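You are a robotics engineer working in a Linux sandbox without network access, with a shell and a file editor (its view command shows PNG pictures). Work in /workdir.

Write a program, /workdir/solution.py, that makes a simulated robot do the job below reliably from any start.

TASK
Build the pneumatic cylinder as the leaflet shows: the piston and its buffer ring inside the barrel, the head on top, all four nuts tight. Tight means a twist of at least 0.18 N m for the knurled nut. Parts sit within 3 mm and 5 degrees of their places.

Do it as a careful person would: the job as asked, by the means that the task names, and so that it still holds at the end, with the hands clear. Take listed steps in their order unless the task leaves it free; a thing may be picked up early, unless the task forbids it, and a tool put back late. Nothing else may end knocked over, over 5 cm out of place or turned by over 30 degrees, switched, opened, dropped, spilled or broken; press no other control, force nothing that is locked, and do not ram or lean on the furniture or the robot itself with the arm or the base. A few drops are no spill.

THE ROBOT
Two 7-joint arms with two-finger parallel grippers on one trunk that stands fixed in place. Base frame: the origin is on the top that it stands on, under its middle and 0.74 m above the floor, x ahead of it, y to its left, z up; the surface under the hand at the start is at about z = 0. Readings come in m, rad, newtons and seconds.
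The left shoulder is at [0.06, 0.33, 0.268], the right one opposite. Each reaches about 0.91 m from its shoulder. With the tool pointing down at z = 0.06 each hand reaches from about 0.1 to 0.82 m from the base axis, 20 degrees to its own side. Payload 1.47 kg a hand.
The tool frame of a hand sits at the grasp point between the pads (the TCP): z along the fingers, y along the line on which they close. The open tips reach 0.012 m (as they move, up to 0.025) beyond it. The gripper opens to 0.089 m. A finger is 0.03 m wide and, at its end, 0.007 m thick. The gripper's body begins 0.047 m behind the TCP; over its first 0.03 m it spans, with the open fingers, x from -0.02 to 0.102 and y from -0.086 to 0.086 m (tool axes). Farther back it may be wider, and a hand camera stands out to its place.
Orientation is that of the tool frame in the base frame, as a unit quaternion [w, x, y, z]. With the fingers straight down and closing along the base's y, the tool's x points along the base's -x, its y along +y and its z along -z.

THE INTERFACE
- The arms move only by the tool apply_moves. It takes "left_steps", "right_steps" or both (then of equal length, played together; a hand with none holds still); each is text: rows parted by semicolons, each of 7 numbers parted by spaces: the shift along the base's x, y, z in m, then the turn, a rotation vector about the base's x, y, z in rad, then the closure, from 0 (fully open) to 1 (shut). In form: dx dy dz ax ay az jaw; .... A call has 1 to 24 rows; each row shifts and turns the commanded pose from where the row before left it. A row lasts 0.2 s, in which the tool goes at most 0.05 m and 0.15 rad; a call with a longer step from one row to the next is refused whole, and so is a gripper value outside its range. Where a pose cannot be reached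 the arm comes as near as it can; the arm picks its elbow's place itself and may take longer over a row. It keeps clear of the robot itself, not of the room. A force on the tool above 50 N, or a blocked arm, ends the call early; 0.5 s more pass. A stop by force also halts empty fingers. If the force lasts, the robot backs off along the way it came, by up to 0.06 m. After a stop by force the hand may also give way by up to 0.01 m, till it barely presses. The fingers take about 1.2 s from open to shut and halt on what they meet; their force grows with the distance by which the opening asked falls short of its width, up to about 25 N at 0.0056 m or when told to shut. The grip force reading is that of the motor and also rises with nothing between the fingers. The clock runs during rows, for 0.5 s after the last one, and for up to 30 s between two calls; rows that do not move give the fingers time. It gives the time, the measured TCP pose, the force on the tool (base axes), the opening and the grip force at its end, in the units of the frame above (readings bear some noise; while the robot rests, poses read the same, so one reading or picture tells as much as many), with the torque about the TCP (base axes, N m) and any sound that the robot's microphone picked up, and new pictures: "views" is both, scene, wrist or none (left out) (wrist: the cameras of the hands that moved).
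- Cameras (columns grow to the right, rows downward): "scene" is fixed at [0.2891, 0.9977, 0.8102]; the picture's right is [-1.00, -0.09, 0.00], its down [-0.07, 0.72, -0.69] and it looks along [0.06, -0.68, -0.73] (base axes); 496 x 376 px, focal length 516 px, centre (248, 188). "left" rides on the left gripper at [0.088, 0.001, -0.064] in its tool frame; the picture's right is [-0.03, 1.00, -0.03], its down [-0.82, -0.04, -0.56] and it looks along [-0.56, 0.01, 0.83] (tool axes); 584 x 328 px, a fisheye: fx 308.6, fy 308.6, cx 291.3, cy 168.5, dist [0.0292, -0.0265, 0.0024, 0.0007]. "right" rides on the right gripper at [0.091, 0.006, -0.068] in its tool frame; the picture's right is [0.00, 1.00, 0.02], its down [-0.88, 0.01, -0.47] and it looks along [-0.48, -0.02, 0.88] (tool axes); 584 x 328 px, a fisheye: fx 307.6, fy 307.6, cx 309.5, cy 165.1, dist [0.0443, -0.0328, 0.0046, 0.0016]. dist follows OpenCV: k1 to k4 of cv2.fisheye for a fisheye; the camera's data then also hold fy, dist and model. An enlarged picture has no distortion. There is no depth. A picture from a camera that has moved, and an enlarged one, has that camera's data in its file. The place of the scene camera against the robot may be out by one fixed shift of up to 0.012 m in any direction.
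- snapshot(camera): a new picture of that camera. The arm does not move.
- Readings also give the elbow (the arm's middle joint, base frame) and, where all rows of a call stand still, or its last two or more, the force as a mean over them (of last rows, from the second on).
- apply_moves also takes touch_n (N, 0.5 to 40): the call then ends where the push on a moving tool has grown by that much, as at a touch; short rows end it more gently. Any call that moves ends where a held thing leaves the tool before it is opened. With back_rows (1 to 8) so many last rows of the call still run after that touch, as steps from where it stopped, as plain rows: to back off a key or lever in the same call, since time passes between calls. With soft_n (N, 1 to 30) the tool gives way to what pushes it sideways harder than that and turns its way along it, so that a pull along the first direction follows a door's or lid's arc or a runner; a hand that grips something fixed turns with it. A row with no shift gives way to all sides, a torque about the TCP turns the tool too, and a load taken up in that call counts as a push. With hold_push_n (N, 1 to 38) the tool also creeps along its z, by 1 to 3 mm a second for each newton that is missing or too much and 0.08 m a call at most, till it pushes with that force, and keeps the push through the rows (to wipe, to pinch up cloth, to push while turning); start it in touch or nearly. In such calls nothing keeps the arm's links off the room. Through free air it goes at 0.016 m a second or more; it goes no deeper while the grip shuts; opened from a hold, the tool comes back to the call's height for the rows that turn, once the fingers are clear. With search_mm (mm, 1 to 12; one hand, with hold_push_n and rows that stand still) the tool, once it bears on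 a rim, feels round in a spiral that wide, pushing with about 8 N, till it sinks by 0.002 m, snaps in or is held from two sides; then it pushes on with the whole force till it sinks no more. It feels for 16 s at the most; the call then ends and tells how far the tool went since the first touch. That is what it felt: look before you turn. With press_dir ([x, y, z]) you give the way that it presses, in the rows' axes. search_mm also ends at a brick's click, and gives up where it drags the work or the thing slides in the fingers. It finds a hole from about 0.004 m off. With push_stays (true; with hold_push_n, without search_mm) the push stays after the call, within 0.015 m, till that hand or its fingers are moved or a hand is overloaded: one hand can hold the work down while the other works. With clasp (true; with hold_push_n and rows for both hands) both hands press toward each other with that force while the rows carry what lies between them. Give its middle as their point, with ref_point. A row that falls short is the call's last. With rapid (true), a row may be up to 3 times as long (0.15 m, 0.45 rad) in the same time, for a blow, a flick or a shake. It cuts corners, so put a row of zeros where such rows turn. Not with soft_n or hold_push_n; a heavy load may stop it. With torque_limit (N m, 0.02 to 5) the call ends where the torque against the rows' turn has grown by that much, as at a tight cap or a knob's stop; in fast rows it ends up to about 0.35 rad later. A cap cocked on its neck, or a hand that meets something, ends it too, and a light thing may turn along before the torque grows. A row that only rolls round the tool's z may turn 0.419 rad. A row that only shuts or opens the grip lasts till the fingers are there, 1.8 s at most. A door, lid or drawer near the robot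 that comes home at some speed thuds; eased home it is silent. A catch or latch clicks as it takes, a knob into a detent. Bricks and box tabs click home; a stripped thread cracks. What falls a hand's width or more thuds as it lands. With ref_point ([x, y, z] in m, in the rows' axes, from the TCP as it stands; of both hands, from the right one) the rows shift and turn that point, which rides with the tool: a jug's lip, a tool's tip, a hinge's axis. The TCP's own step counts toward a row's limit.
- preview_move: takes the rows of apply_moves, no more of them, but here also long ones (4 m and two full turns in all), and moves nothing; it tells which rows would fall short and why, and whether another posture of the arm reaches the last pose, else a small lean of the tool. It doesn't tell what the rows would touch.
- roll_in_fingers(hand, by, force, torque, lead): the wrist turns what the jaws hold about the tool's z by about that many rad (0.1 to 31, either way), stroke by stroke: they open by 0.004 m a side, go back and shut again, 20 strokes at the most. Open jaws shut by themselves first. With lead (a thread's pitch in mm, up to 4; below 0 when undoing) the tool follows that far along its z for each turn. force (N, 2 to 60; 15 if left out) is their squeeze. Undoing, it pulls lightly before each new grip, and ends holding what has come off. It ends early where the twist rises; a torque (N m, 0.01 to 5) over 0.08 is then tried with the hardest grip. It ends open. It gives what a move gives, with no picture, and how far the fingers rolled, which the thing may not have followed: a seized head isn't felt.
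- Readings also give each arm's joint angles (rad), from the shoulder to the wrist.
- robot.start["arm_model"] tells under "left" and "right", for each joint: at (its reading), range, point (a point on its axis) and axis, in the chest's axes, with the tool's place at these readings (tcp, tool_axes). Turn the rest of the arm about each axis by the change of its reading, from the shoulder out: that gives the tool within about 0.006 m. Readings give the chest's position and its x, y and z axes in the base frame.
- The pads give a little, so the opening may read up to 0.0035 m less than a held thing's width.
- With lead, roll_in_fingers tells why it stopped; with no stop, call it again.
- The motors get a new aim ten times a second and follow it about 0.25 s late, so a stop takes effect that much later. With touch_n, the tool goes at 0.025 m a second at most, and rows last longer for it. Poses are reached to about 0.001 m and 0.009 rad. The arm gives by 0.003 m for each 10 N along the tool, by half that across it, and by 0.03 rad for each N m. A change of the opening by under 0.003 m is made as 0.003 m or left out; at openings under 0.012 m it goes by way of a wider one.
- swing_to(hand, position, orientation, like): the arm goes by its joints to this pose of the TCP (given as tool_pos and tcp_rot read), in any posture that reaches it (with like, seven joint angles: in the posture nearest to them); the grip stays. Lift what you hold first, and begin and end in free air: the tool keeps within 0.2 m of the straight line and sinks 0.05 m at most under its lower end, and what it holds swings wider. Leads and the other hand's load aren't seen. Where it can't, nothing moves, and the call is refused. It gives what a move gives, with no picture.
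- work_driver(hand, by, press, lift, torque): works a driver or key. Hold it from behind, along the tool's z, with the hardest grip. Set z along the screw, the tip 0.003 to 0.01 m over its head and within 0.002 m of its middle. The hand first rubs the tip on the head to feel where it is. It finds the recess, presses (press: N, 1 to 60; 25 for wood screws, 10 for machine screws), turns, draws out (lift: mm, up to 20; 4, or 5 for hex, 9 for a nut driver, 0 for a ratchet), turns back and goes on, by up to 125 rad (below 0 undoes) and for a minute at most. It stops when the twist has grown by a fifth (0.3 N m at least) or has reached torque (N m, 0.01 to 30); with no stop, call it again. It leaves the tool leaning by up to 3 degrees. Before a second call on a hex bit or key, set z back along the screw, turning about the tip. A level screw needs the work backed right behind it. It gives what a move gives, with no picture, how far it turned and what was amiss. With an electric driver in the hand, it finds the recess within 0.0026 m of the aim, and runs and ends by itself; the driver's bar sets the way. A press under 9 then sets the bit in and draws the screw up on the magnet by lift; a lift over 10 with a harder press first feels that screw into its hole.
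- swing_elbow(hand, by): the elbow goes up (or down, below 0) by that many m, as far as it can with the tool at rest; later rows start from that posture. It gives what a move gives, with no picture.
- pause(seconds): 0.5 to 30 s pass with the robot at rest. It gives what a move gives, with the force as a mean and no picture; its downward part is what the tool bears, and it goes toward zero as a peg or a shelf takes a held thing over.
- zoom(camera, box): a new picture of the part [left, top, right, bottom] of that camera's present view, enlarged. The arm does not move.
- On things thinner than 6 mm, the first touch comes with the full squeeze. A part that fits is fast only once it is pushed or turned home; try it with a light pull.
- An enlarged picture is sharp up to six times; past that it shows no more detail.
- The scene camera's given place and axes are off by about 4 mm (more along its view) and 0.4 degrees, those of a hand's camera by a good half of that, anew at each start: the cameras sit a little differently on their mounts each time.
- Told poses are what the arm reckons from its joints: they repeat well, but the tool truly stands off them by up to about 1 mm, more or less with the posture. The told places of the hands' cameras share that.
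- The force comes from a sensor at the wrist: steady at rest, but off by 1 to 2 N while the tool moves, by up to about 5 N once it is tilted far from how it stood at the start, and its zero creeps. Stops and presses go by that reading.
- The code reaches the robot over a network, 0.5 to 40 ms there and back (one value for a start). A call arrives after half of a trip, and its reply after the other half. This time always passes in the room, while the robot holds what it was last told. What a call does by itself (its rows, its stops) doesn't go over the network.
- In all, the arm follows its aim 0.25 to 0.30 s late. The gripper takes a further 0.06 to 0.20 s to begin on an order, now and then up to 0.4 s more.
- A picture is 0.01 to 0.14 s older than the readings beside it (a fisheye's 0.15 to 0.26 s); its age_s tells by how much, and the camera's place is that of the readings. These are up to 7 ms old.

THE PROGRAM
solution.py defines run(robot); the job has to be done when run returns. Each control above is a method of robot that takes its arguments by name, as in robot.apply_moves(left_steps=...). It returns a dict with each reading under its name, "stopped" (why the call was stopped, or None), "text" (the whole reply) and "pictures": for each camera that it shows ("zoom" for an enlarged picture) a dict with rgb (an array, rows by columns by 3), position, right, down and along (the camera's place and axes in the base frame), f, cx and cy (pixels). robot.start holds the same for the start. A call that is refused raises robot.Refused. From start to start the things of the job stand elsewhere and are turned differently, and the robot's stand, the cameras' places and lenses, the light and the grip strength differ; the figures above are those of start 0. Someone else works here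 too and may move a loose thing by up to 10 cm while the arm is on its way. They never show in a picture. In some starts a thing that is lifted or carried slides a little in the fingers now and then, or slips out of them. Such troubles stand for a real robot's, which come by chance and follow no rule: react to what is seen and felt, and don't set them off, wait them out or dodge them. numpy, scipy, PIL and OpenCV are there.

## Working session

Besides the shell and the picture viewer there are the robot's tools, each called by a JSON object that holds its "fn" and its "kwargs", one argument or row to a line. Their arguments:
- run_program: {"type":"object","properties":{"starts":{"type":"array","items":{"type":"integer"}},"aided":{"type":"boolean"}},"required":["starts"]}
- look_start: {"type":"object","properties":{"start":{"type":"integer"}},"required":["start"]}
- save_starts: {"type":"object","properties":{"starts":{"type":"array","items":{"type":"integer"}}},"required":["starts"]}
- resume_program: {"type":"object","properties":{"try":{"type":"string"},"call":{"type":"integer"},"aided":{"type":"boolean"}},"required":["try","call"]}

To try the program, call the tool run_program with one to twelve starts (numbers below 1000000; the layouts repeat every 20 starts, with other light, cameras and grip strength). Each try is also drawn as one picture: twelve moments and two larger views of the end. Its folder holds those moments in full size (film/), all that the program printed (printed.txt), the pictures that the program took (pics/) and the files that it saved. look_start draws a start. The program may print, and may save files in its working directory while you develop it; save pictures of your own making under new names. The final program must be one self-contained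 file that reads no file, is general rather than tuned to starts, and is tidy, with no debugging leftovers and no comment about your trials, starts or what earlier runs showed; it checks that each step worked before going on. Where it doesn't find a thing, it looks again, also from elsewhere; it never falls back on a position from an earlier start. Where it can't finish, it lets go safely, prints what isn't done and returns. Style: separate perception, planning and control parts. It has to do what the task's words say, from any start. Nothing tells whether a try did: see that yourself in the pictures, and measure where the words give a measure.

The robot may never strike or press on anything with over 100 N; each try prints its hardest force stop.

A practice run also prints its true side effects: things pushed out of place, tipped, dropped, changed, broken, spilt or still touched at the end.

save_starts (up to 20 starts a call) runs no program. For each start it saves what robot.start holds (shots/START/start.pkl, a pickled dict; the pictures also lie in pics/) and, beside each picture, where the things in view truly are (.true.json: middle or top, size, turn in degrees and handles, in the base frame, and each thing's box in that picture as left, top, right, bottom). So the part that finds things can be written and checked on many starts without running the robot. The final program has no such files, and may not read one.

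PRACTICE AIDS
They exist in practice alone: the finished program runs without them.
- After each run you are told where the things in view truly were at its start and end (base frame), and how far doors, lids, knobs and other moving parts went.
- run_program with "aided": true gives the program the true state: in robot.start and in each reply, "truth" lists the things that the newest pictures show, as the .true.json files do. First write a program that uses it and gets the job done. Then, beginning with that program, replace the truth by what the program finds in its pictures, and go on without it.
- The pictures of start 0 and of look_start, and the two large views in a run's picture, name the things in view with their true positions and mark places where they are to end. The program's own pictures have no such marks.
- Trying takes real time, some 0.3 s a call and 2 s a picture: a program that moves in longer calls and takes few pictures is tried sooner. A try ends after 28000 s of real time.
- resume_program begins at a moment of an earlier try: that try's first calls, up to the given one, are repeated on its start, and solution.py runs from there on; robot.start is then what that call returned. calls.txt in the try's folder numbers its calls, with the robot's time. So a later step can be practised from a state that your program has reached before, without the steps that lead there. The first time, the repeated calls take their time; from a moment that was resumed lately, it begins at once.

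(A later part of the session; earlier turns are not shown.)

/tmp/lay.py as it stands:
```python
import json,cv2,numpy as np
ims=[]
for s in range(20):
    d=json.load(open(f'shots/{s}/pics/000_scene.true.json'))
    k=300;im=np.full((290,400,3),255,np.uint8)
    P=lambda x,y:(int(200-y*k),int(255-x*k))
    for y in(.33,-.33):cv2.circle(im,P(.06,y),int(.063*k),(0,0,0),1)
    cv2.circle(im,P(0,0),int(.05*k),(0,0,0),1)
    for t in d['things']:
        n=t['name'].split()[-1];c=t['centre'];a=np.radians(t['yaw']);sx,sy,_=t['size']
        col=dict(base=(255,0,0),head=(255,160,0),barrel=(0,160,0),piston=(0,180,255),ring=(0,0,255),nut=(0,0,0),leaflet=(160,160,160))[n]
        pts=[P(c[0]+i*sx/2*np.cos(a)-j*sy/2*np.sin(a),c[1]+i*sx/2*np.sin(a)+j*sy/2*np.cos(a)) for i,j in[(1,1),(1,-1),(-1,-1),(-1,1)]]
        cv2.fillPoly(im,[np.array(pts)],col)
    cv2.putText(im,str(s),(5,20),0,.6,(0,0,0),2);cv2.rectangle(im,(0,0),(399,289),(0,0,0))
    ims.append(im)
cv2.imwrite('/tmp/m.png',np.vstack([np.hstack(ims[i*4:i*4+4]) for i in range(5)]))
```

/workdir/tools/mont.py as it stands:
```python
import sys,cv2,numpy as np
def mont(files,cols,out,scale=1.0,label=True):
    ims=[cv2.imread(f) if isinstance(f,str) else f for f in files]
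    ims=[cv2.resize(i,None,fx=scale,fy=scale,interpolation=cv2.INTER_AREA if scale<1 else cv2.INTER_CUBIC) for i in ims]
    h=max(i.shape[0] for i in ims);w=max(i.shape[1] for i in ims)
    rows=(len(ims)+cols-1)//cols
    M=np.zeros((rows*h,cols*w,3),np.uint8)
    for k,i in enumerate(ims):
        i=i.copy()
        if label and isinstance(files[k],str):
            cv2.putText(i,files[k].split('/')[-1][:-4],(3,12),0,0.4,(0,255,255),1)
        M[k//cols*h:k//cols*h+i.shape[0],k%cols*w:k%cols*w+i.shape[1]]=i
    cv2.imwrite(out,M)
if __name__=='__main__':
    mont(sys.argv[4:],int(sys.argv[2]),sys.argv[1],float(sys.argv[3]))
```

```bash
cd /workdir && cat dev/plib.py && echo ------- && cat dev/load.py && echo ------ && cat dev/surv.py && echo ---- && cat tools/lay.py
```

```text
import numpy as np, cv2, pickle, time
from scipy.spatial.transform import Rotation as Rot
def Rq(q): return Rot.from_quat([q[1],q[2],q[3],q[0]]).as_matrix()
def Rz(a): return Rot.from_rotvec([0,0,a]).as_matrix()
DOWN=np.diag([-1.,1,-1])
def down(yaw,pitch=0.): return Rz(yaw)@DOWN@Rot.from_rotvec([0,pitch,0]).as_matrix()
def proj(p,X):
    X=np.atleast_2d(X)-p['position']
    c=np.stack([X@p['right'],X@p['down'],X@p['along']],1)
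    if 'dist' in p:
        r=np.hypot(c[:,0],c[:,1]);th=np.arctan2(r,c[:,2]);k=p['dist']
        td=th*(1+k[0]*th**2+k[1]*th**4+k[2]*th**6+k[3]*th**8)
        s=td/np.maximum(r,1e-9)
    else: s=1/c[:,2]
    return np.stack([p['cx']+p['f']*c[:,0]*s,p['cy']+p['f']*c[:,1]*s],1)
class Arm:
    def __init__(s,robot,h):
        s.r=robot;s.h=h;s.upd(robot.start);s.jaw=max(0,1-s.gap/0.089) if s.last[h+'_finger_force']<5 else 1.
    def upd(s,r):
        s.last=r;h=s.h
        s.p=np.array(r[h+'_tool_pos']);s.R=Rq(r[h+'_tcp_rot']);s.F=np.array(r[h+'_contact_force']);s.gap=r[h+'_finger_gap']
        s.T=np.array(r[h+'_torque']);s.q=np.array(r[h+'_joint angles'])
        return r
    def show(s,tag=''):
        r=s.last
        extra=[l for l in r['text'].split('\n') if not l.startswith(('left_','right_','chest','t:','left joints','right joints'))]
        print(tag,'t',r['t'],'p',s.p,'rv',np.round(Rot.from_matrix(s.R@DOWN).as_rotvec(),3),'F',s.F,'T',s.T,'gap',s.gap,r[s.h+'_finger_force'],r['stopped'],extra)
    def rows(s,rows,**kw):
        txt=';'.join(' '.join('%.6f'%v for v in r) for r in rows)
        s.jaw=rows[-1][6]
        return s.upd(s.r.apply_moves(**{s.h+'_steps':txt},**kw))
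    def go(s,p=None,R=None,jaw=None,step=0.04,rstep=0.14,**kw):
        p=s.p if p is None else np.array(p);R=s.R if R is None else R;jaw=s.jaw if jaw is None else jaw
        d=p-s.p;w=Rot.from_matrix(R@s.R.T).as_rotvec()
        n=int(max(1,np.ceil(np.linalg.norm(d)/step),np.ceil(np.linalg.norm(w)/rstep)))
        row=[*(d/n),*(w/n),jaw]
        while n>0:
            r=s.rows([row]*min(n,24),**kw);n-=24
            if r['stopped']: break
        return r
    def grip(s,jaw): return s.rows([[0]*6+[jaw]])
    def open_to(s,g): return s.grip(1-g/0.089)
    def zoom_at(s,X,rad,pic=None):
        p=pic or s.r.snapshot(camera=s.h)['pictures'][s.h]
        uv=proj(p,X)[0];k=rad/np.linalg.norm(np.array(X)-p['position'])*p['f']
        box=[int(max(0,uv[0]-k)),int(max(0,uv[1]-k)),int(min(584,uv[0]+k)),int(min(328,uv[1]+k))]
        return s.r.zoom(camera=s.h,box=box)['pictures']['zoom'],p
    def view(s,X,dist,yaw,pitch=0.):
        R=down(yaw,pitch)
        cam=np.array([0.09,0,-0.066]);al=np.array([-0.45,0,0.893])
        return s.go(np.array(X)-R@(cam+al*dist),R)
def truth(r):
    T={}
    for t in r['truth']:
        T.setdefault(t['name'].split()[-1],[]).append(t)
    return T
def tool(h,pitch=0.): return Rz(h)@np.diag([1.,-1,-1])@Rot.from_rotvec([0,pitch,0]).as_matrix()
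def quat(R):
    q=Rot.from_matrix(R).as_quat();return [float(q[3]),*map(float,q[:3])]
def unwind(A,side):
    A.go([A.p[0],A.p[1],0.42])
    tw=A.q[6]*side;az=np.arctan2(A.p[1]-.33*side,A.p[0]-.06)
    h=np.arctan2(A.R[1,0],A.R[0,0]);h+=2*np.pi*np.round((tw+az-h)/2/np.pi)
    n=int(np.ceil(abs(h)/.41));A.rows([[0,0,0,0,0,-h/n,0]]*n)
-------
import sys,glob,pickle,time,types
sys.path.insert(0,'/workdir/tools')
from mont import mont
for _f in sorted(glob.glob('/workdir/dev/src/*.py')): exec(compile(open(_f).read(),_f,'exec'),globals())
np.set_printoptions(precision=3,suppress=True,linewidth=170)
def truth(r):
    T={}
    for t in r['truth']: T.setdefault(t['name'].split()[-1],[]).append(t)
    return T
def mkpic(p,corr=None):
    tool=Pose(p['tp'],p['tR']);pose=told_pose(p)
    if corr is not None: pose=pose@corr
    rs=[s.placed(tool) for s in finger_solids(p['gap'])]+TRUNK
    for h,(tp,tR,q) in p.get('both',{}).items():
        rs+=link_solids(h,Pose(tp,tR))
        if h!=p['hand']: rs+=[s.placed(Pose(tp,tR)) for s in hand_solids(.089)]
    q=Picture(p,pose,rs);q.tool=tool;q.gap=p['gap'];return q
def draw(pic,solids,others=[],k=1,reach=.001,im=None):
    if im is None: im=cv2.resize(np.ascontiguousarray(pic.rgb[...,::-1]),None,fx=k,fy=k,interpolation=cv2.INTER_CUBIC)
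    m=EdgeMatch(pic,solids,others,reach)
    good=m.strength*ramp(abs(m.misses)/(.3*MM+m.pixel),1.6,.8)
    for (u,v),g in zip(pic.project(m.points)*k-.5,good): cv2.circle(im,(int(u*16),int(v*16)),14,(0,255,0) if g>.5 else (0,0,255),-1,cv2.LINE_AA,4)
    return im
def survey_pics(f):
    P=pickle.load(open(f,'rb'));pics=[]
    for h in SIDES:
        fp=[mkpic(P[k]) for k in P if k.startswith(h+'finger') and not k.endswith('s1')]
        for p in fp: p.robot_solids=[];p.pose=p.tool.inverse()@p.pose
        m,q=mounting(fp[0].pose,fp,fp[0].gap)
        pics+=[mkpic(P[h+str(k)],fp[0].pose.inverse()@m) for k in range(3)]
    name=f.split('start')[1].split('/')[0]
    return name,pics,truth({'truth':pickle.load(open('/workdir/dev/layouts.pkl','rb'))[int(name)%20]})
SURVEYS=sorted(glob.glob('/workdir/runs/01[24]_start*/pics.pkl'))
------
from load import *
import load
sel=sys.argv[1:];notes=[]
_r=load.recognise
def rec(*a):
    r=_r(*a);notes.append(r);return r
load.recognise=rec
for f in SURVEYS:
    if sel and f.split('start')[1].split('/')[0] not in sel: continue
    name,pics,T=survey_pics(f);t0=time.time();notes.clear()
    S=Scene();S.leaflet,q=find_leaflet(pics,0.);t=T['leaflet'][0];L=S.leaflet;t1=time.time()
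    S.bench=L.pose.p[2]
    S.update(pics)
    out=''
    for th,sc in notes:
        e=min(norm((th.centre-t['centre'])[:2]) for t in T[th.kind])*1e3
        out+=(' %s %.2f(%.0f)'%(th.kind[:3],sc,e) if e<15 else ' [%s %.2f]'%(th.kind[:3],sc) if sc>.4 else '')+('' if th.tilt<.1 or (e>=15 and sc<=.4) else 'L')
    print(name,'q%.2f'%q,'%.0f'%(norm(L.centre-t['centre'])*1e3),'z %.1f (%.1f) s %.3f'%((S.bench-t['foot_top_z'][0])*1e3,(L.pose.p[2]-t['foot_top_z'][0])*1e3,S.scale-T['base'][0]['size'][2]/.1113),'t%.0f'%(time.time()-t0),len(S.things),out)
----
import json,glob,numpy as np,cv2,pickle
def things(s):
    T={}
    out=[]
    for st in [s,s+20,s+40,s+60]:
        for f in glob.glob(f'/workdir/shots/{st}/pics/*.true.json'):
            for t in json.load(open(f))['things']:
                if not any(o['name']==t['name'] and np.hypot(o['centre'][0]-t['centre'][0],o['centre'][1]-t['centre'][1])<.01 for o in out): out.append(t)
    return out
if __name__=='__main__':
    ims=[]
    L={}
    for s in range(20):
        im=np.full((330,480,3),255,np.uint8)
        k=330
        P=lambda x,y:(int(240-y*k),int(290-x*k))
        for y in(.33,-.33): cv2.circle(im,P(.06,y),int(.065*k),(0,0,0),1)
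        cv2.circle(im,P(0,0),int(.05*k),(0,0,0),1)
        for x in(.2,.4,.6): cv2.line(im,P(x,-.7),P(x,.7),(230,230,230))
        for y in(-.4,-.2,0,.2,.4): cv2.line(im,P(0,y),P(.8,y),(230,230,230))
        T=things(s);L[s]=T
        for t in T:
            n=t['name'].split()[-1];c=t['centre']
            col={'base':(255,0,0),'barrel':(160,160,0),'piston':(0,180,255),'ring':(0,0,255),'head':(255,150,100),'nut':(0,0,0)}.get(n,(120,120,120))
            if n in('barrel','piston','ring','nut'): cv2.circle(im,P(*c[:2]),int(t['size'][0]/2*k),col,-1)
            else:
                a=np.radians(t['yaw']);R=np.array([[np.cos(a),-np.sin(a)],[np.sin(a),np.cos(a)]])
                pts=[P(*(np.array(c[:2])+R@(np.array(d)*t['size'][:2]/2))) for d in[(1,1),(1,-1),(-1,-1),(-1,1)]]
                cv2.polylines(im,[np.array(pts)],True,col,2)
        cv2.putText(im,'%d n=%d'%(s,len(T)),(5,20),0,.6,(0,0,0),1);cv2.rectangle(im,(0,0),(479,329),(0,0,0),1)
        ims.append(im)
    pickle.dump(L,open('/workdir/dev/layouts.pkl','wb'))
    import sys;sys.path.insert(0,'/workdir/tools');from mont import mont
    mont(ims,4,'/tmp/m.png')
```

```bash
cd /workdir && cat dev/p8.py && echo ------- && cat dev/p5.py | head -150 && cat tools/mont.py tools/pk.py && nproc && free -g
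```

```text
def run(robot):
    arms=[(Arm(robot,'left'),1),(Arm(robot,'right'),-1)];pics={};tr=list(robot.start['truth']);log=open('log.txt','w')
    def keep(n,A,p): pics[n]=dict(p,tp=A.p,tR=A.R,gap=A.gap,q=A.q,hand=A.h,both={B.h:(B.p,B.R,B.q) for B,_ in arms})
    def snap(A):
        r=robot.snapshot(camera=A.h)
        for t in r['truth']:
            if t not in tr: tr.append(t)
        return r['pictures'][A.h]
    for A,s in arms: unwind(A,s)
    for k,(p,h,pitch) in enumerate([((0.34,0.52,0.42),0,0.35),((0.42,0.22,0.42),0,0.5),((0.30,0.15,0.42),0,0.15)]):
        for A,s in arms[::1 if arms[0][0].p[1]>-arms[1][0].p[1] else -1]:
            A.go([p[0],p[1]*s,p[2]],tool(h*s,pitch));print(A.h,A.q,A.last[A.h+'_elbow'],A.last['stopped'],'reach' in A.last['text'],file=log)
        r=robot.pause(seconds=0.5)
        for A,s in arms:
            A.upd(r);pic=snap(A);keep('%s%d'%(A.h,k),A,pic)
            if k<2: keep('%sfingers%d'%(A.h,k),A,A.zoom_at(A.p,0.062,pic)[0])
    T=truth({'truth':tr});B=np.array(T['base'][0]['centre']);Lf=np.array(T['leaflet'][0]['centre'])
    if np.linalg.norm((B-Lf)[:2])>.3 and abs(B[1])<.2 and B[0]<.3:
        for A,s in arms: A.go([.3,.5*s,.4],tool(0))
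        for A,s in arms:
            az=np.arctan2(B[1]-.33*s,B[0]-.06)
            if np.hypot(B[1]-.33*s,B[0]-.06)<.2: continue
            A.go([.32,B[1],.35],tool(az));A.go([*B[:2],.3],tool(az))
            for i,(z,h,pt) in enumerate([(.3,0,0),(.3,-2.1,0),(.17,-2.1,0),(.17,0,0),(.17,2.1,0),(.3,2.1,0),(.2,0,.35),(.2,0,-.3),(.3,0,0)]):
                R=tool(az+h,pt)
                A.go(np.array([*B[:2],.06])-R[:,2]*(z-.06),R,rstep=.4 if np.allclose(R[:,2],A.R[:,2],atol=1e-9) else .14);A.upd(robot.pause(seconds=0.5))
                print(A.h,i,A.q,'reach' in A.last['text'],file=log)
                if i<8: keep('%sbase%d'%(A.h,i),A,A.zoom_at([*B[:2],.06],0.075)[0])
            A.go([.32,B[1],.4])
            t=A.last['t']
            try:
                A.upd(robot.swing_to(hand=A.h,position=[.3,.5*s,.4],orientation=quat(tool(0)),like=[-.6,0,0,1.2,0,1.2,0] if s>0 else [-.6,0,0,1.2,0,1.2,0]));print('swing',A.last['t']-t,A.last['text'],file=log)
            except robot.Refused as e:
                print('refused',e,file=log);A.go([.3,.5*s,.4],tool(0))
    pics['truth']=tr
    pickle.dump(pics,open('pics.pkl','wb'));log.close()
-------
S=0.9456e-3
def run(robot):
    L=Arm(robot,'left');pics={}
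    L.last['stopped']=None
    opened=1-0.030/0.089
    def tr():
        r=robot.snapshot(camera='left');return [(t['centre'][2],t['yaw']) for t in r['truth'] if t['centre'][2]>0.1 and 'nut' in t['name'] or 'base' in t['name']]
    def sh(t,x=''): print(t,L.last['t'],L.p,'yaw %.3f'%Rot.from_matrix(L.R@DOWN).as_rotvec()[2],'F',L.F,'T',L.T[2],(L.last['stopped'] or '')[:60],[l for l in L.last['text'].split('\n') if not l.startswith(('left','right','chest','t:','stopped'))],x)
    def regrip(a):
        L.grip(opened)
        L.rows([[0,0,0.1420-L.p[2],0,0,0,opened]]+[[0,0,0,0,0,a/8,opened]]*8+[[0]*6+[1]])
    regrip(1.2);sh('back',tr())
    for lim,push in [(0.1,0),(0.14,0),(0.18,0),(0.18,15),(0.22,15),(0.26,15),(0.3,15),(0.3,25),(0.36,25),(0.45,25)]:
        kw={}
        q0=L.q[6]
        if push:
            kw=dict(hold_push_n=push,push_stays=True)
            L.rows([[0]*6+[1]]*3,**kw)
        L.rows([[0,0,0,0,0,-.08,1]]*12,torque_limit=lim,**kw);sh('lim %g %g'%(lim,push),tr())
        if push: L.rows([[0,0,push*.0003,0,0,0,1]]);print('   off',L.p,L.F)
        regrip(q0-L.q[6]);print('   re',L.p,L.F,L.T)
    L.grip(opened);sh('open',tr())
    L.go(L.p+[0,0,.08])
import sys,cv2,numpy as np
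def mont(files,cols,out,scale=1.0,label=True):
    ims=[cv2.imread(f) if isinstance(f,str) else f for f in files]
    ims=[cv2.resize(i,None,fx=scale,fy=scale,interpolation=cv2.INTER_AREA if scale<1 else cv2.INTER_CUBIC) for i in ims]
    h=max(i.shape[0] for i in ims);w=max(i.shape[1] for i in ims)
    rows=(len(ims)+cols-1)//cols
    M=np.zeros((rows*h,cols*w,3),np.uint8)
    for k,i in enumerate(ims):
        i=i.copy()
        if label and isinstance(files[k],str):
            cv2.putText(i,files[k].split('/')[-1][:-4],(3,12),0,0.4,(0,255,255),1)
        M[k//cols*h:k//cols*h+i.shape[0],k%cols*w:k%cols*w+i.shape[1]]=i
    cv2.imwrite(out,M)
if __name__=='__main__':
    mont(sys.argv[4:],int(sys.argv[2]),sys.argv[1],float(sys.argv[3]))
import sys,pickle,cv2,numpy as np
sys.path.insert(0,'/workdir/tools')
from mont import mont
P=pickle.load(open(sys.argv[1],'rb'))
ims=[]
for k in sys.argv[4:]:
    im=np.ascontiguousarray(P[k]['rgb'][...,::-1]);cv2.putText(im,k,(3,14),0,.5,(0,255,255),1);ims.append(im)
mont(ims,int(sys.argv[2]),'/tmp/m.png',float(sys.argv[3]))
2
               total        used        free      shared  buff/cache   available
Mem:               3           0           3           0           0           3
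Swap:              0           0           0
```

View /workdir/start0/pics/000_scene.png

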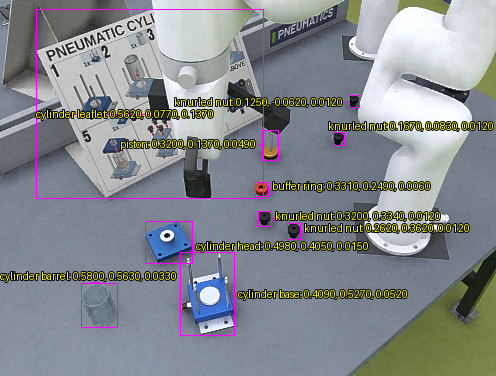

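```bash
cd /workdir && python tools/lay.py && cp /tmp/m.png /tmp/lay.png && python - <<'E'
import pickle
for r in ['002_start6','003_start0','005_start0','006_start0','014_start100']:
    try:
        P=pickle.load(open(f'/workdir/runs/{r}/pics.pkl','rb'));print(r,list(P))
    except Exception as e: print(r,e)
E
ls runs/002_start6 runs/002_start6/pics runs/003_start0/pics | head -60
```

```text
002_start6 [Errno 2] No such file or directory: '/workdir/runs/002_start6/pics.pkl'
003_start0 ['base0', 'base1', 'base2', 'base3', 'barrel0', 'barrel1', 'barrel2', 'head0', 'head1', 'head2', 'nut0', 'nut1', 'nut2', 'ring0', 'ring1', 'ring2', 'piston0', 'piston1', 'piston2']
005_start0 ['base0', 'base1', 'base2', 'base3', 'base4', 'base5', 'base6', 'base7', 'base8', 'base9', 'barrel0', 'barrel1', 'barrel2', 'barrel3', 'head0', 'head1', 'head2', 'head3', 'nut0', 'nut1', 'nut2', 'nut3', 'ring0', 'ring1', 'ring2', 'ring3', 'piston0', 'piston1', 'piston2', 'piston3', 'gap0.089', 'gap0.05', 'gap0.025', 'gap0']
006_start0 ['barrel_hi', 'barrel_hi_full', 'barrel_lo', 'barrel_lo_full', 'piston_hi', 'piston_hi_full', 'piston_lo', 'piston_lo_full', 'ring_hi', 'ring_hi_full', 'ring_lo', 'ring_lo_full', 'head_hi', 'head_hi_full', 'head_lo', 'head_lo_full', 'headon', 'headon_full', 'nut_hi', 'nut_hi_full', 'nut_lo', 'nut_lo_full', 'nut_on', 'nut_on_full', 'nut_r0', 'nut_r0_full', 'nut_r1', 'nut_r1_full', 'nut_r2', 'nut_r2_full', 'nuton', 'nuton_full']
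014_start100 ['left0', 'leftfingers0', 'right0', 'rightfingers0', 'left1', 'leftfingers1', 'right1', 'rightfingers1', 'left2', 'right2', 'truth']
runs/002_start6:
calls.txt
film
film.png
pics
printed.txt
solution.py

runs/002_start6/pics:
000_left.json
000_left.png
000_right.json
000_right.png
000_scene.json
000_scene.png
001_zoom.json
001_zoom.png
002_zoom.json
002_zoom.png
003_zoom.json
003_zoom.png
004_zoom.json
004_zoom.png
005_zoom.json
005_zoom.png
006_zoom.json
006_zoom.png
007_zoom.json
007_zoom.png
008_zoom.json
008_zoom.png
009_left.json
009_left.png

runs/003_start0/pics:
000_left.json
000_left.png
000_right.json
000_right.png
000_scene.json
000_scene.png
015_left.json
015_left.png
016_zoom.json
016_zoom.png
018_left.json
018_left.png
019_zoom.json
019_zoom.png
022_left.json
022_left.png
023_zoom.json
023_zoom.png
025_left.json
025_left.png
026_zoom.json
026_zoom.png
031_left.json
031_left.png
032_zoom.json
```

View /tmp/lay.png

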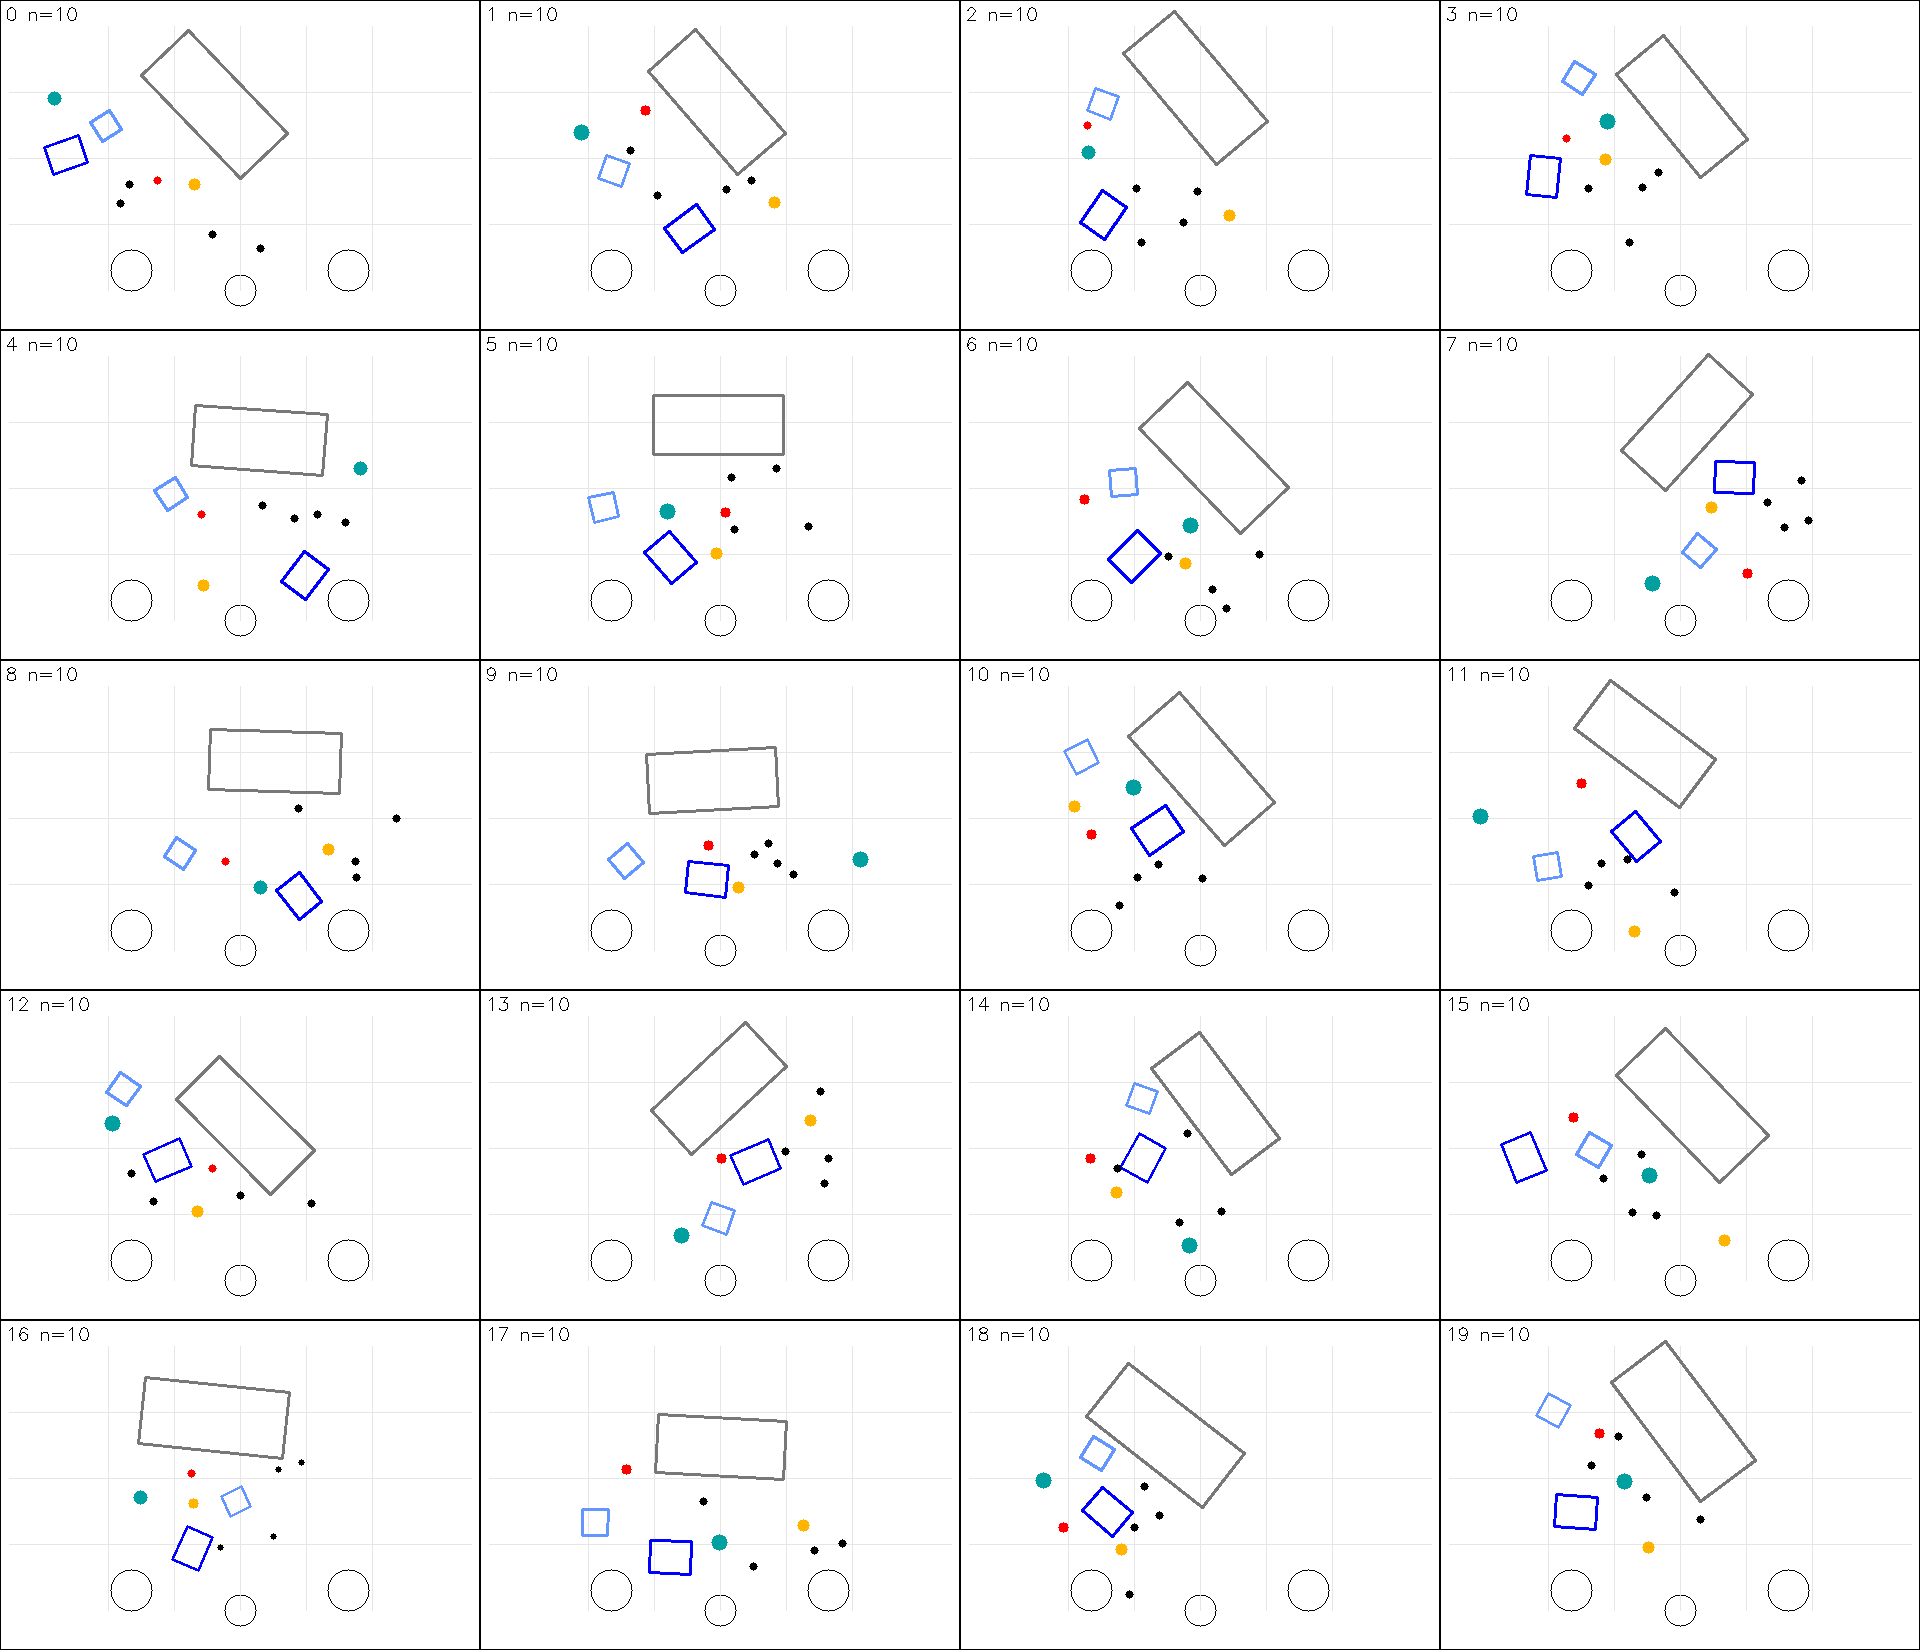

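```bash
cd /workdir && python tools/mont.py /tmp/m.png 4 0.6 runs/002_start6/pics/00[1-8]_zoom.png; cat runs/002_start6/printed.txt | head -30; python - <<'E'
import pickle
L=pickle.load(open('/workdir/dev/layouts.pkl','rb'))
for t in L[0]: print(t)
E
```

```text
['Refused', '__class__', '__copy__', '__deepcopy__', '__delattr__', '__dict__', '__dir__', '__doc__', '__eq__', '__firstlineno__', '__format__', '__ge__', '__getattr__', '__getattribute__', '__getstate__', '__gt__', '__hash__', '__init__', '__init_subclass__', '__le__', '__lt__', '__module__', '__ne__', '__new__', '__reduce__', '__reduce_ex__', '__repr__', '__setattr__', '__sizeof__', '__static_attributes__', '__str__', '__subclasshook__', '__weakref__', '_answer', '_n', 'start']
1.80 times; it has an f, cx and cy of its own
{'position': array([0.076 , 0.2761, 0.9884]), 'right': array([-0.7412, -0.6713,  0.    ]), 'down': array([-0.6162,  0.6804, -0.3967]), 'along': array([ 0.2663, -0.2941, -0.9179]), 'f': 931.6, 'cx': 348.1, 'cy': 315.2, 'age_s': 0.024, 'rgb': (376, 496, 3)}
2.10 times; it has an f, cx and cy of its own
{'position': array([0.3489, 0.4665, 0.3232]), 'right': array([ 0.0687,  0.997 , -0.0355]), 'down': array([ 0.816 , -0.0356,  0.577 ]), 'along': array([ 0.574 , -0.0686, -0.816 ]), 'f': 642.9, 'cx': 591.3, 'cy': 561.2, 'age_s': 0.213, 'rgb': (584, 584, 3)}
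dict_keys(['stopped', 'text', '2.10 times; it has an f, cx and cy of its own', 'truth', 'pictures'])
[{'name': 'cylinder base', 'centre': [0.192, 0.199, 0.054], 'size': [0.125, 0.098, 0.12], 'yaw': 135.0, 'tilt': 0, 'foot_top_z': [-0.006, 0.114]}, {'name': 'cylinder barrel', 'centre': [0.287, 0.03, 0.032], 'size': [0.052, 0.052, 0.076], 'yaw': -177.0, 'tilt': 0, 'foot_top_z': [-0.006, 0.07]}, {'name': 'piston', 'centre': [0.17, 0.043, 0.05], 'size': [0.042, 0.042, 0.112], 'yaw': 109.0, 'tilt': 0, 'foot_top_z': [-0.006, 0.106]}, {'name': 'buffer ring', 'centre': [0.365, 0.35, 0.001], 'size': [0.032, 0.032, 0.015], 'yaw': 66.0, 'tilt': 0, 'foot_top_z': [-0.006, 0.009]}, {'name': 'cylinder head', 'centre': [0.417, 0.232, 0.011], 'size': [0.078, 0.078, 0.033], 'yaw': 95.0, 'tilt': 0, 'foot_top_z': [-0.006, 0.027]}, {'name': 'knurled nut', 'centre': [0.035, -0.08, 0.007], 'size': [0.028, 0.028, 0.027], 'yaw': -30.0, 'tilt': 0, 'foot_top_z': [-0.006, 0.021]}, {'name': 'knurled nut', 'centre': [0.198, -0.18, 0.007], 'size': [0.028, 0.028, 0.027], 'yaw': 87.0, 'tilt': 0, 'foot_top_z': [-0.006, 0.021]}, {'name': 'knurled nut', 'centre': [0.192, 0.095, 0.007], 'size': [0.028, 0.028, 0.027], 'yaw': 100.0, 'tilt': 0, 'foot_top_z': [-0.006, 0.021]}, {'name': 'knurled nut', 'centre': [0.093, -0.039, 0.007], 'size': [0.028, 0.028, 0.027], 'yaw': 57.0, 'tilt': 0, 'foot_top_z': [-0.006, 0.021]}, {'name': 'cylinder leaflet', 'centre': [0.491, -0.042, 0.134], 'size': [0.442, 0.203, 0.279], 'yaw': -136.0, 'tilt': 0, 'foot_top_z': [-0.006, 0.273]}]
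3.38 times; it has an f, cx and cy of its own
{'position': array([0.3489, 0.4665, 0.3232]), 'right': array([ 0.0687,  0.997 , -0.0355]), 'down': array([ 0.816 , -0.0357,  0.577 ]), 'along': array([ 0.574 , -0.0686, -0.8159]), 'f': 1038.2, 'cx': 954.9, 'cy': 818.7, 'age_s': 0.2, 'rgb': (584, 584, 3)}
0.44 times; it has an f, cx and cy of its own
{'position': array([0.3489, 0.4665, 0.3233]), 'right': array([ 0.0687,  0.997 , -0.0355]), 'down': array([ 0.816 , -0.0357,  0.577 ]), 'along': array([ 0.574 , -0.0686, -0.8159]), 'f': 136.1, 'cx': 291.8, 'cy': 291.8, 'age_s': 0.21, 'rgb': (584, 584, 3)}
taken dict_keys(['stopped', 'text', 'taken', 'truth', 'pictures'])
{'stopped': None, 'text': "left hand would fall short: row 2, 3 (row 2: the arm would meet the robot's body; short by 0.0 m and 2.793 rad; no clear posture reaches the last pose from here)", 'left hand would fall short': "row 2, 3 (row 2: the arm would meet the robot's body; short by 0.0 m and 2.793 rad; no clear posture reaches the last pose from here)", 'truth': [{'name': 'cylinder base', 'centre': [0.192, 0.199, 0.054], 'size': [0.125, 0.098, 0.12], 'yaw': 135.0, 'tilt': 0, 'foot_top_z': [-0.006, 0.114]}, {'name': 'cylinder barrel', 'centre': [0.287, 0.03, 0.032], 'size': [0.052, 0.052, 0.076], 'yaw': -177.0, 'tilt': 0, 'foot_top_z': [-0.006, 0.07]}, {'name': 'piston', 'centre': [0.17, 0.043, 0.05], 'size': [0.042, 0.042, 0.112], 'yaw': 109.0, 'tilt': 0, 'foot_top_z': [-0.006, 0.106]}, {'name': 'buffer ring', 'centre': [0.365, 0.35, 0.001], 'size': [0.032, 0.032, 0.015], 'yaw': 66.0, 'tilt': 0, 'foot_top_z': [-0.006, 0.009]}, {'name': 'cylinder head', 'centre': [0.417, 0.232, 0.011], 'size': [0.078, 0.078, 0.033], 'yaw': 95.0, 'tilt': 0, 'foot_top_z': [-0.006, 0.027]}, {'name': 'knurled nut', 'centre': [0.035, -0.08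, 0.007], 'size': [0.028, 0.028, 0.027], 'yaw': -30.0, 'tilt': 0, 'foot_top_z': [-0.006, 0.021]}, {'name': 'knurled nut', 'centre': [0.198, -0.18, 0.007], 'size': [0.028, 0.028, 0.027], 'yaw': 87.0, 'tilt': 0, 'foot_top_z': [-0.006, 0.021]}, {'name': 'knurled nut', 'centre': [0.192, 0.095, 0.007], 'size': [0.028, 0.028, 0.027], 'yaw': 100.0, 'tilt': 0, 'foot_top_z': [-0.006, 0.021]}, {'name': 'knurled nut', 'centre': [0.093, -0.039, 0.007], 'size': [0.028, 0.028, 0.027], 'yaw': 57.0, 'tilt': 0, 'foot_top_z': [-0.006, 0.021]}, {'name': 'cylinder leaflet', 'centre': [0.491, -0.042, 0.134], 'size': [0.442, 0.203, 0.279], 'yaw': -136.0, 'tilt': 0, 'foot_top_z': [-0.006, 0.273]}], 'pictures': {}}
{'stopped': None, 'text': "t: 0.9\nleft_tool_pos: [0.4335, 0.4707, 0.278]\nleft_tcp_rot: [0.0, 0.0, 1.0, 0.0]\nleft_contact_force: [0.1, -0.1, 0.0]\nleft_torque: [0.01, 0.02, 0.0]\nleft_finger_gap: 0.0888\nleft_finger_force: 0.1\nleft_joint angles: [-1.18, -0.361, 0.714, 2.162, 0.244, 1.267, 2.567]\nleft_elbow: [0.0671, 0.2559, 0.5559]\nright_tool_pos: [0.4895, -0.0377, 0.3468]\nright_tcp_rot: [0.0, -0.001, 1.0, 0.0]\nright_contact_force: [0.0, -0.2, 0.0]\nright_torque: [0.03, 0.01, 0.0]\nright_finger_gap: 0.0888\nright_finger_force: 0.0\nright_joint angles: [0.126, 0.169, 0.531, 1.52, -0.086, 1.477, -2.485]\nright_elbow: [0.1501, -0.2921, 0.5491]\nleft joints allow a turn about the tool's z of: [5.76, -1.222]\nchest position: [-0.0001, -0.0, 0.2681]\nchest axes: [[1.0, 0.0, 0.0], [0.0, 1.0, 0.0], [0.0, 0.0, 1.0]]", 't': 0.9, 'left_tool_pos': [0.4335, 0.4707, 0.278], 'left_tcp_rot': [0.0, 0.0, 1.0, 0.0], 'left_contact_force': [0.1, -0.1, 0.0], 'left_torque': [0.01, 0.02, 0.0], 'left_finger_gap': 0.0888, 'left_finger_force': 0.1, 'left_joint angles': [-1.18, -0.361, 0.714, 2.162, 0.244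, 1.267, 2.567], 'left_elbow': [0.0671, 0.2559, 0.5559], 'right_tool_pos': [0.4895, -0.0377, 0.3468], 'right_tcp_rot': [0.0, -0.001, 1.0, 0.0], 'right_contact_force': [0.0, -0.2, 0.0], 'right_torque': [0.03, 0.01, 0.0], 'right_finger_gap': 0.0888, 'right_finger_force': 0.0, 'right_joint angles': [0.126, 0.169, 0.531, 1.52, -0.086, 1.477, -2.485], 'right_elbow': [0.1501, -0.2921, 0.5491], "left joints allow a turn about the tool's z of": [5.76, -1.222], 'chest position': [-0.0001, -0.0, 0.2681], 'chest axes': [[1.0, 0.0, 0.0], [0.0, 1.0, 0.0], [0.0, 0.0, 1.0]], 'truth': [{'name': 'cylinder base', 'centre': [0.192, 0.199, 0.054], 'size': [0.125, 0.098, 0.12], 'yaw': 135.0, 'tilt': 0, 'foot_top_z': [-0.006, 0.114]}, {'name': 'cylinder barrel', 'centre': [0.287, 0.03, 0.032], 'size': [0.052, 0.052, 0.076], 'yaw': -177.0, 'tilt': 0, 'foot_top_z': [-0.006, 0.07]}, {'name': 'piston', 'centre': [0.17, 0.043, 0.05], 'size': [0.042, 0.042, 0.112], 'yaw': 109.0, 'tilt': 0, 'foot_top_z': [-0.006, 0.106]}, {'name': 'buffer ring', 'centre': [0.365, 0.35, 0.001], 'size': [0.032, 0.032, 0.015], 'yaw': 66.0, 'tilt': 0, 'foot_top_z': [-0.006, 0.009]}, {'name': 'cylinder head', 'centre': [0.417, 0.232, 0.011], 'size': [0.078, 0.078, 0.033], 'yaw': 95.0, 'tilt': 0, 'foot_top_z': [-0.006, 0.027]}, {'name': 'knurled nut', 'centre': [0.035, -0.08, 0.007], 'size': [0.028, 0.028, 0.027], 'yaw': -30.0, 'tilt': 0, 'foot_top_z': [-0.006, 0.021]}, {'name': 'knurled nut', 'centre': [0.198, -0.18, 0.007], 'size': [0.028, 0.028, 0.027], 'yaw': 87.0, 'tilt': 0, 'foot_top_z': [-0.006, 0.021]}, {'name': 'knurled nut', 'centre': [0.192, 0.095, 0.007], 'size': [0.028, 0.028, 0.027], 'yaw': 100.0, 'tilt': 0, 'foot_top_z': [-0.006, 0.021]}, {'name': 'knurled nut', 'centre': [0.093, -0.039, 0.007], 'size': [0.028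, 0.028, 0.027], 'yaw': 57.0, 'tilt': 0, 'foot_top_z': [-0.006, 0.021]}, {'name': 'cylinder leaflet', 'centre': [0.491, -0.042, 0.134], 'size': [0.442, 0.203, 0.279], 'yaw': -136.0, 'tilt': 0, 'foot_top_z': [-0.006, 0.273]}], 'pictures': {}}
{'name': 'cylinder base', 'centre': [0.409, 0.527, 0.052], 'size': [0.11, 0.086, 0.105], 'yaw': 110.0, 'tilt': 0, 'foot_top_z': [0.0, 0.105], 'box': [180, 252, 234, 335]}
{'name': 'cylinder barrel', 'centre': [0.58, 0.563, 0.033], 'size': [0.045, 0.045, 0.066], 'yaw': -157.0, 'tilt': 0, 'foot_top_z': [0.0, 0.066], 'box': [81, 283, 117, 327]}
{'name': 'piston', 'centre': [0.32, 0.137, 0.049], 'size': [0.037, 0.037, 0.098], 'yaw': -151.0, 'tilt': 0, 'foot_top_z': [0.0, 0.098], 'box': [262, 130, 278, 160]}
{'name': 'buffer ring', 'centre': [0.331, 0.249, 0.006], 'size': [0.028, 0.028, 0.013], 'yaw': 23.0, 'tilt': 0, 'foot_top_z': [0.0, 0.013], 'box': [255, 182, 268, 196]}
{'name': 'cylinder head', 'centre': [0.498, 0.405, 0.015], 'size': [0.068, 0.068, 0.029], 'yaw': -58.0, 'tilt': 0, 'foot_top_z': [0.0, 0.029], 'box': [145, 221, 192, 263]}
{'name': 'knurled nut', 'centre': [0.32, 0.334, 0.012], 'size': [0.025, 0.025, 0.024], 'yaw': -43.0, 'tilt': 0, 'foot_top_z': [0.0, 0.023], 'box': [258, 211, 271, 226]}
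{'name': 'knurled nut', 'centre': [0.262, 0.362, 0.012], 'size': [0.025, 0.025, 0.024], 'yaw': 73.0, 'tilt': 0, 'foot_top_z': [0.0, 0.023], 'box': [287, 223, 300, 239]}
{'name': 'knurled nut', 'centre': [0.167, 0.083, 0.012], 'size': [0.025, 0.025, 0.024], 'yaw': -68.0, 'tilt': 0, 'foot_top_z': [0.0, 0.023], 'box': [333, 132, 344, 145]}
{'name': 'knurled nut', 'centre': [0.125, -0.062, 0.012], 'size': [0.025, 0.025, 0.024], 'yaw': -69.0, 'tilt': 0, 'foot_top_z': [0.0, 0.023], 'box': [349, 95, 359, 107]}
{'name': 'cylinder leaflet', 'centre': [0.562, 0.077, 0.137], 'size': [0.434, 0.199, 0.274], 'yaw': -136.0, 'tilt': 0, 'foot_top_z': [0.0, 0.274], 'box': [36, 9, 263, 198]}
```

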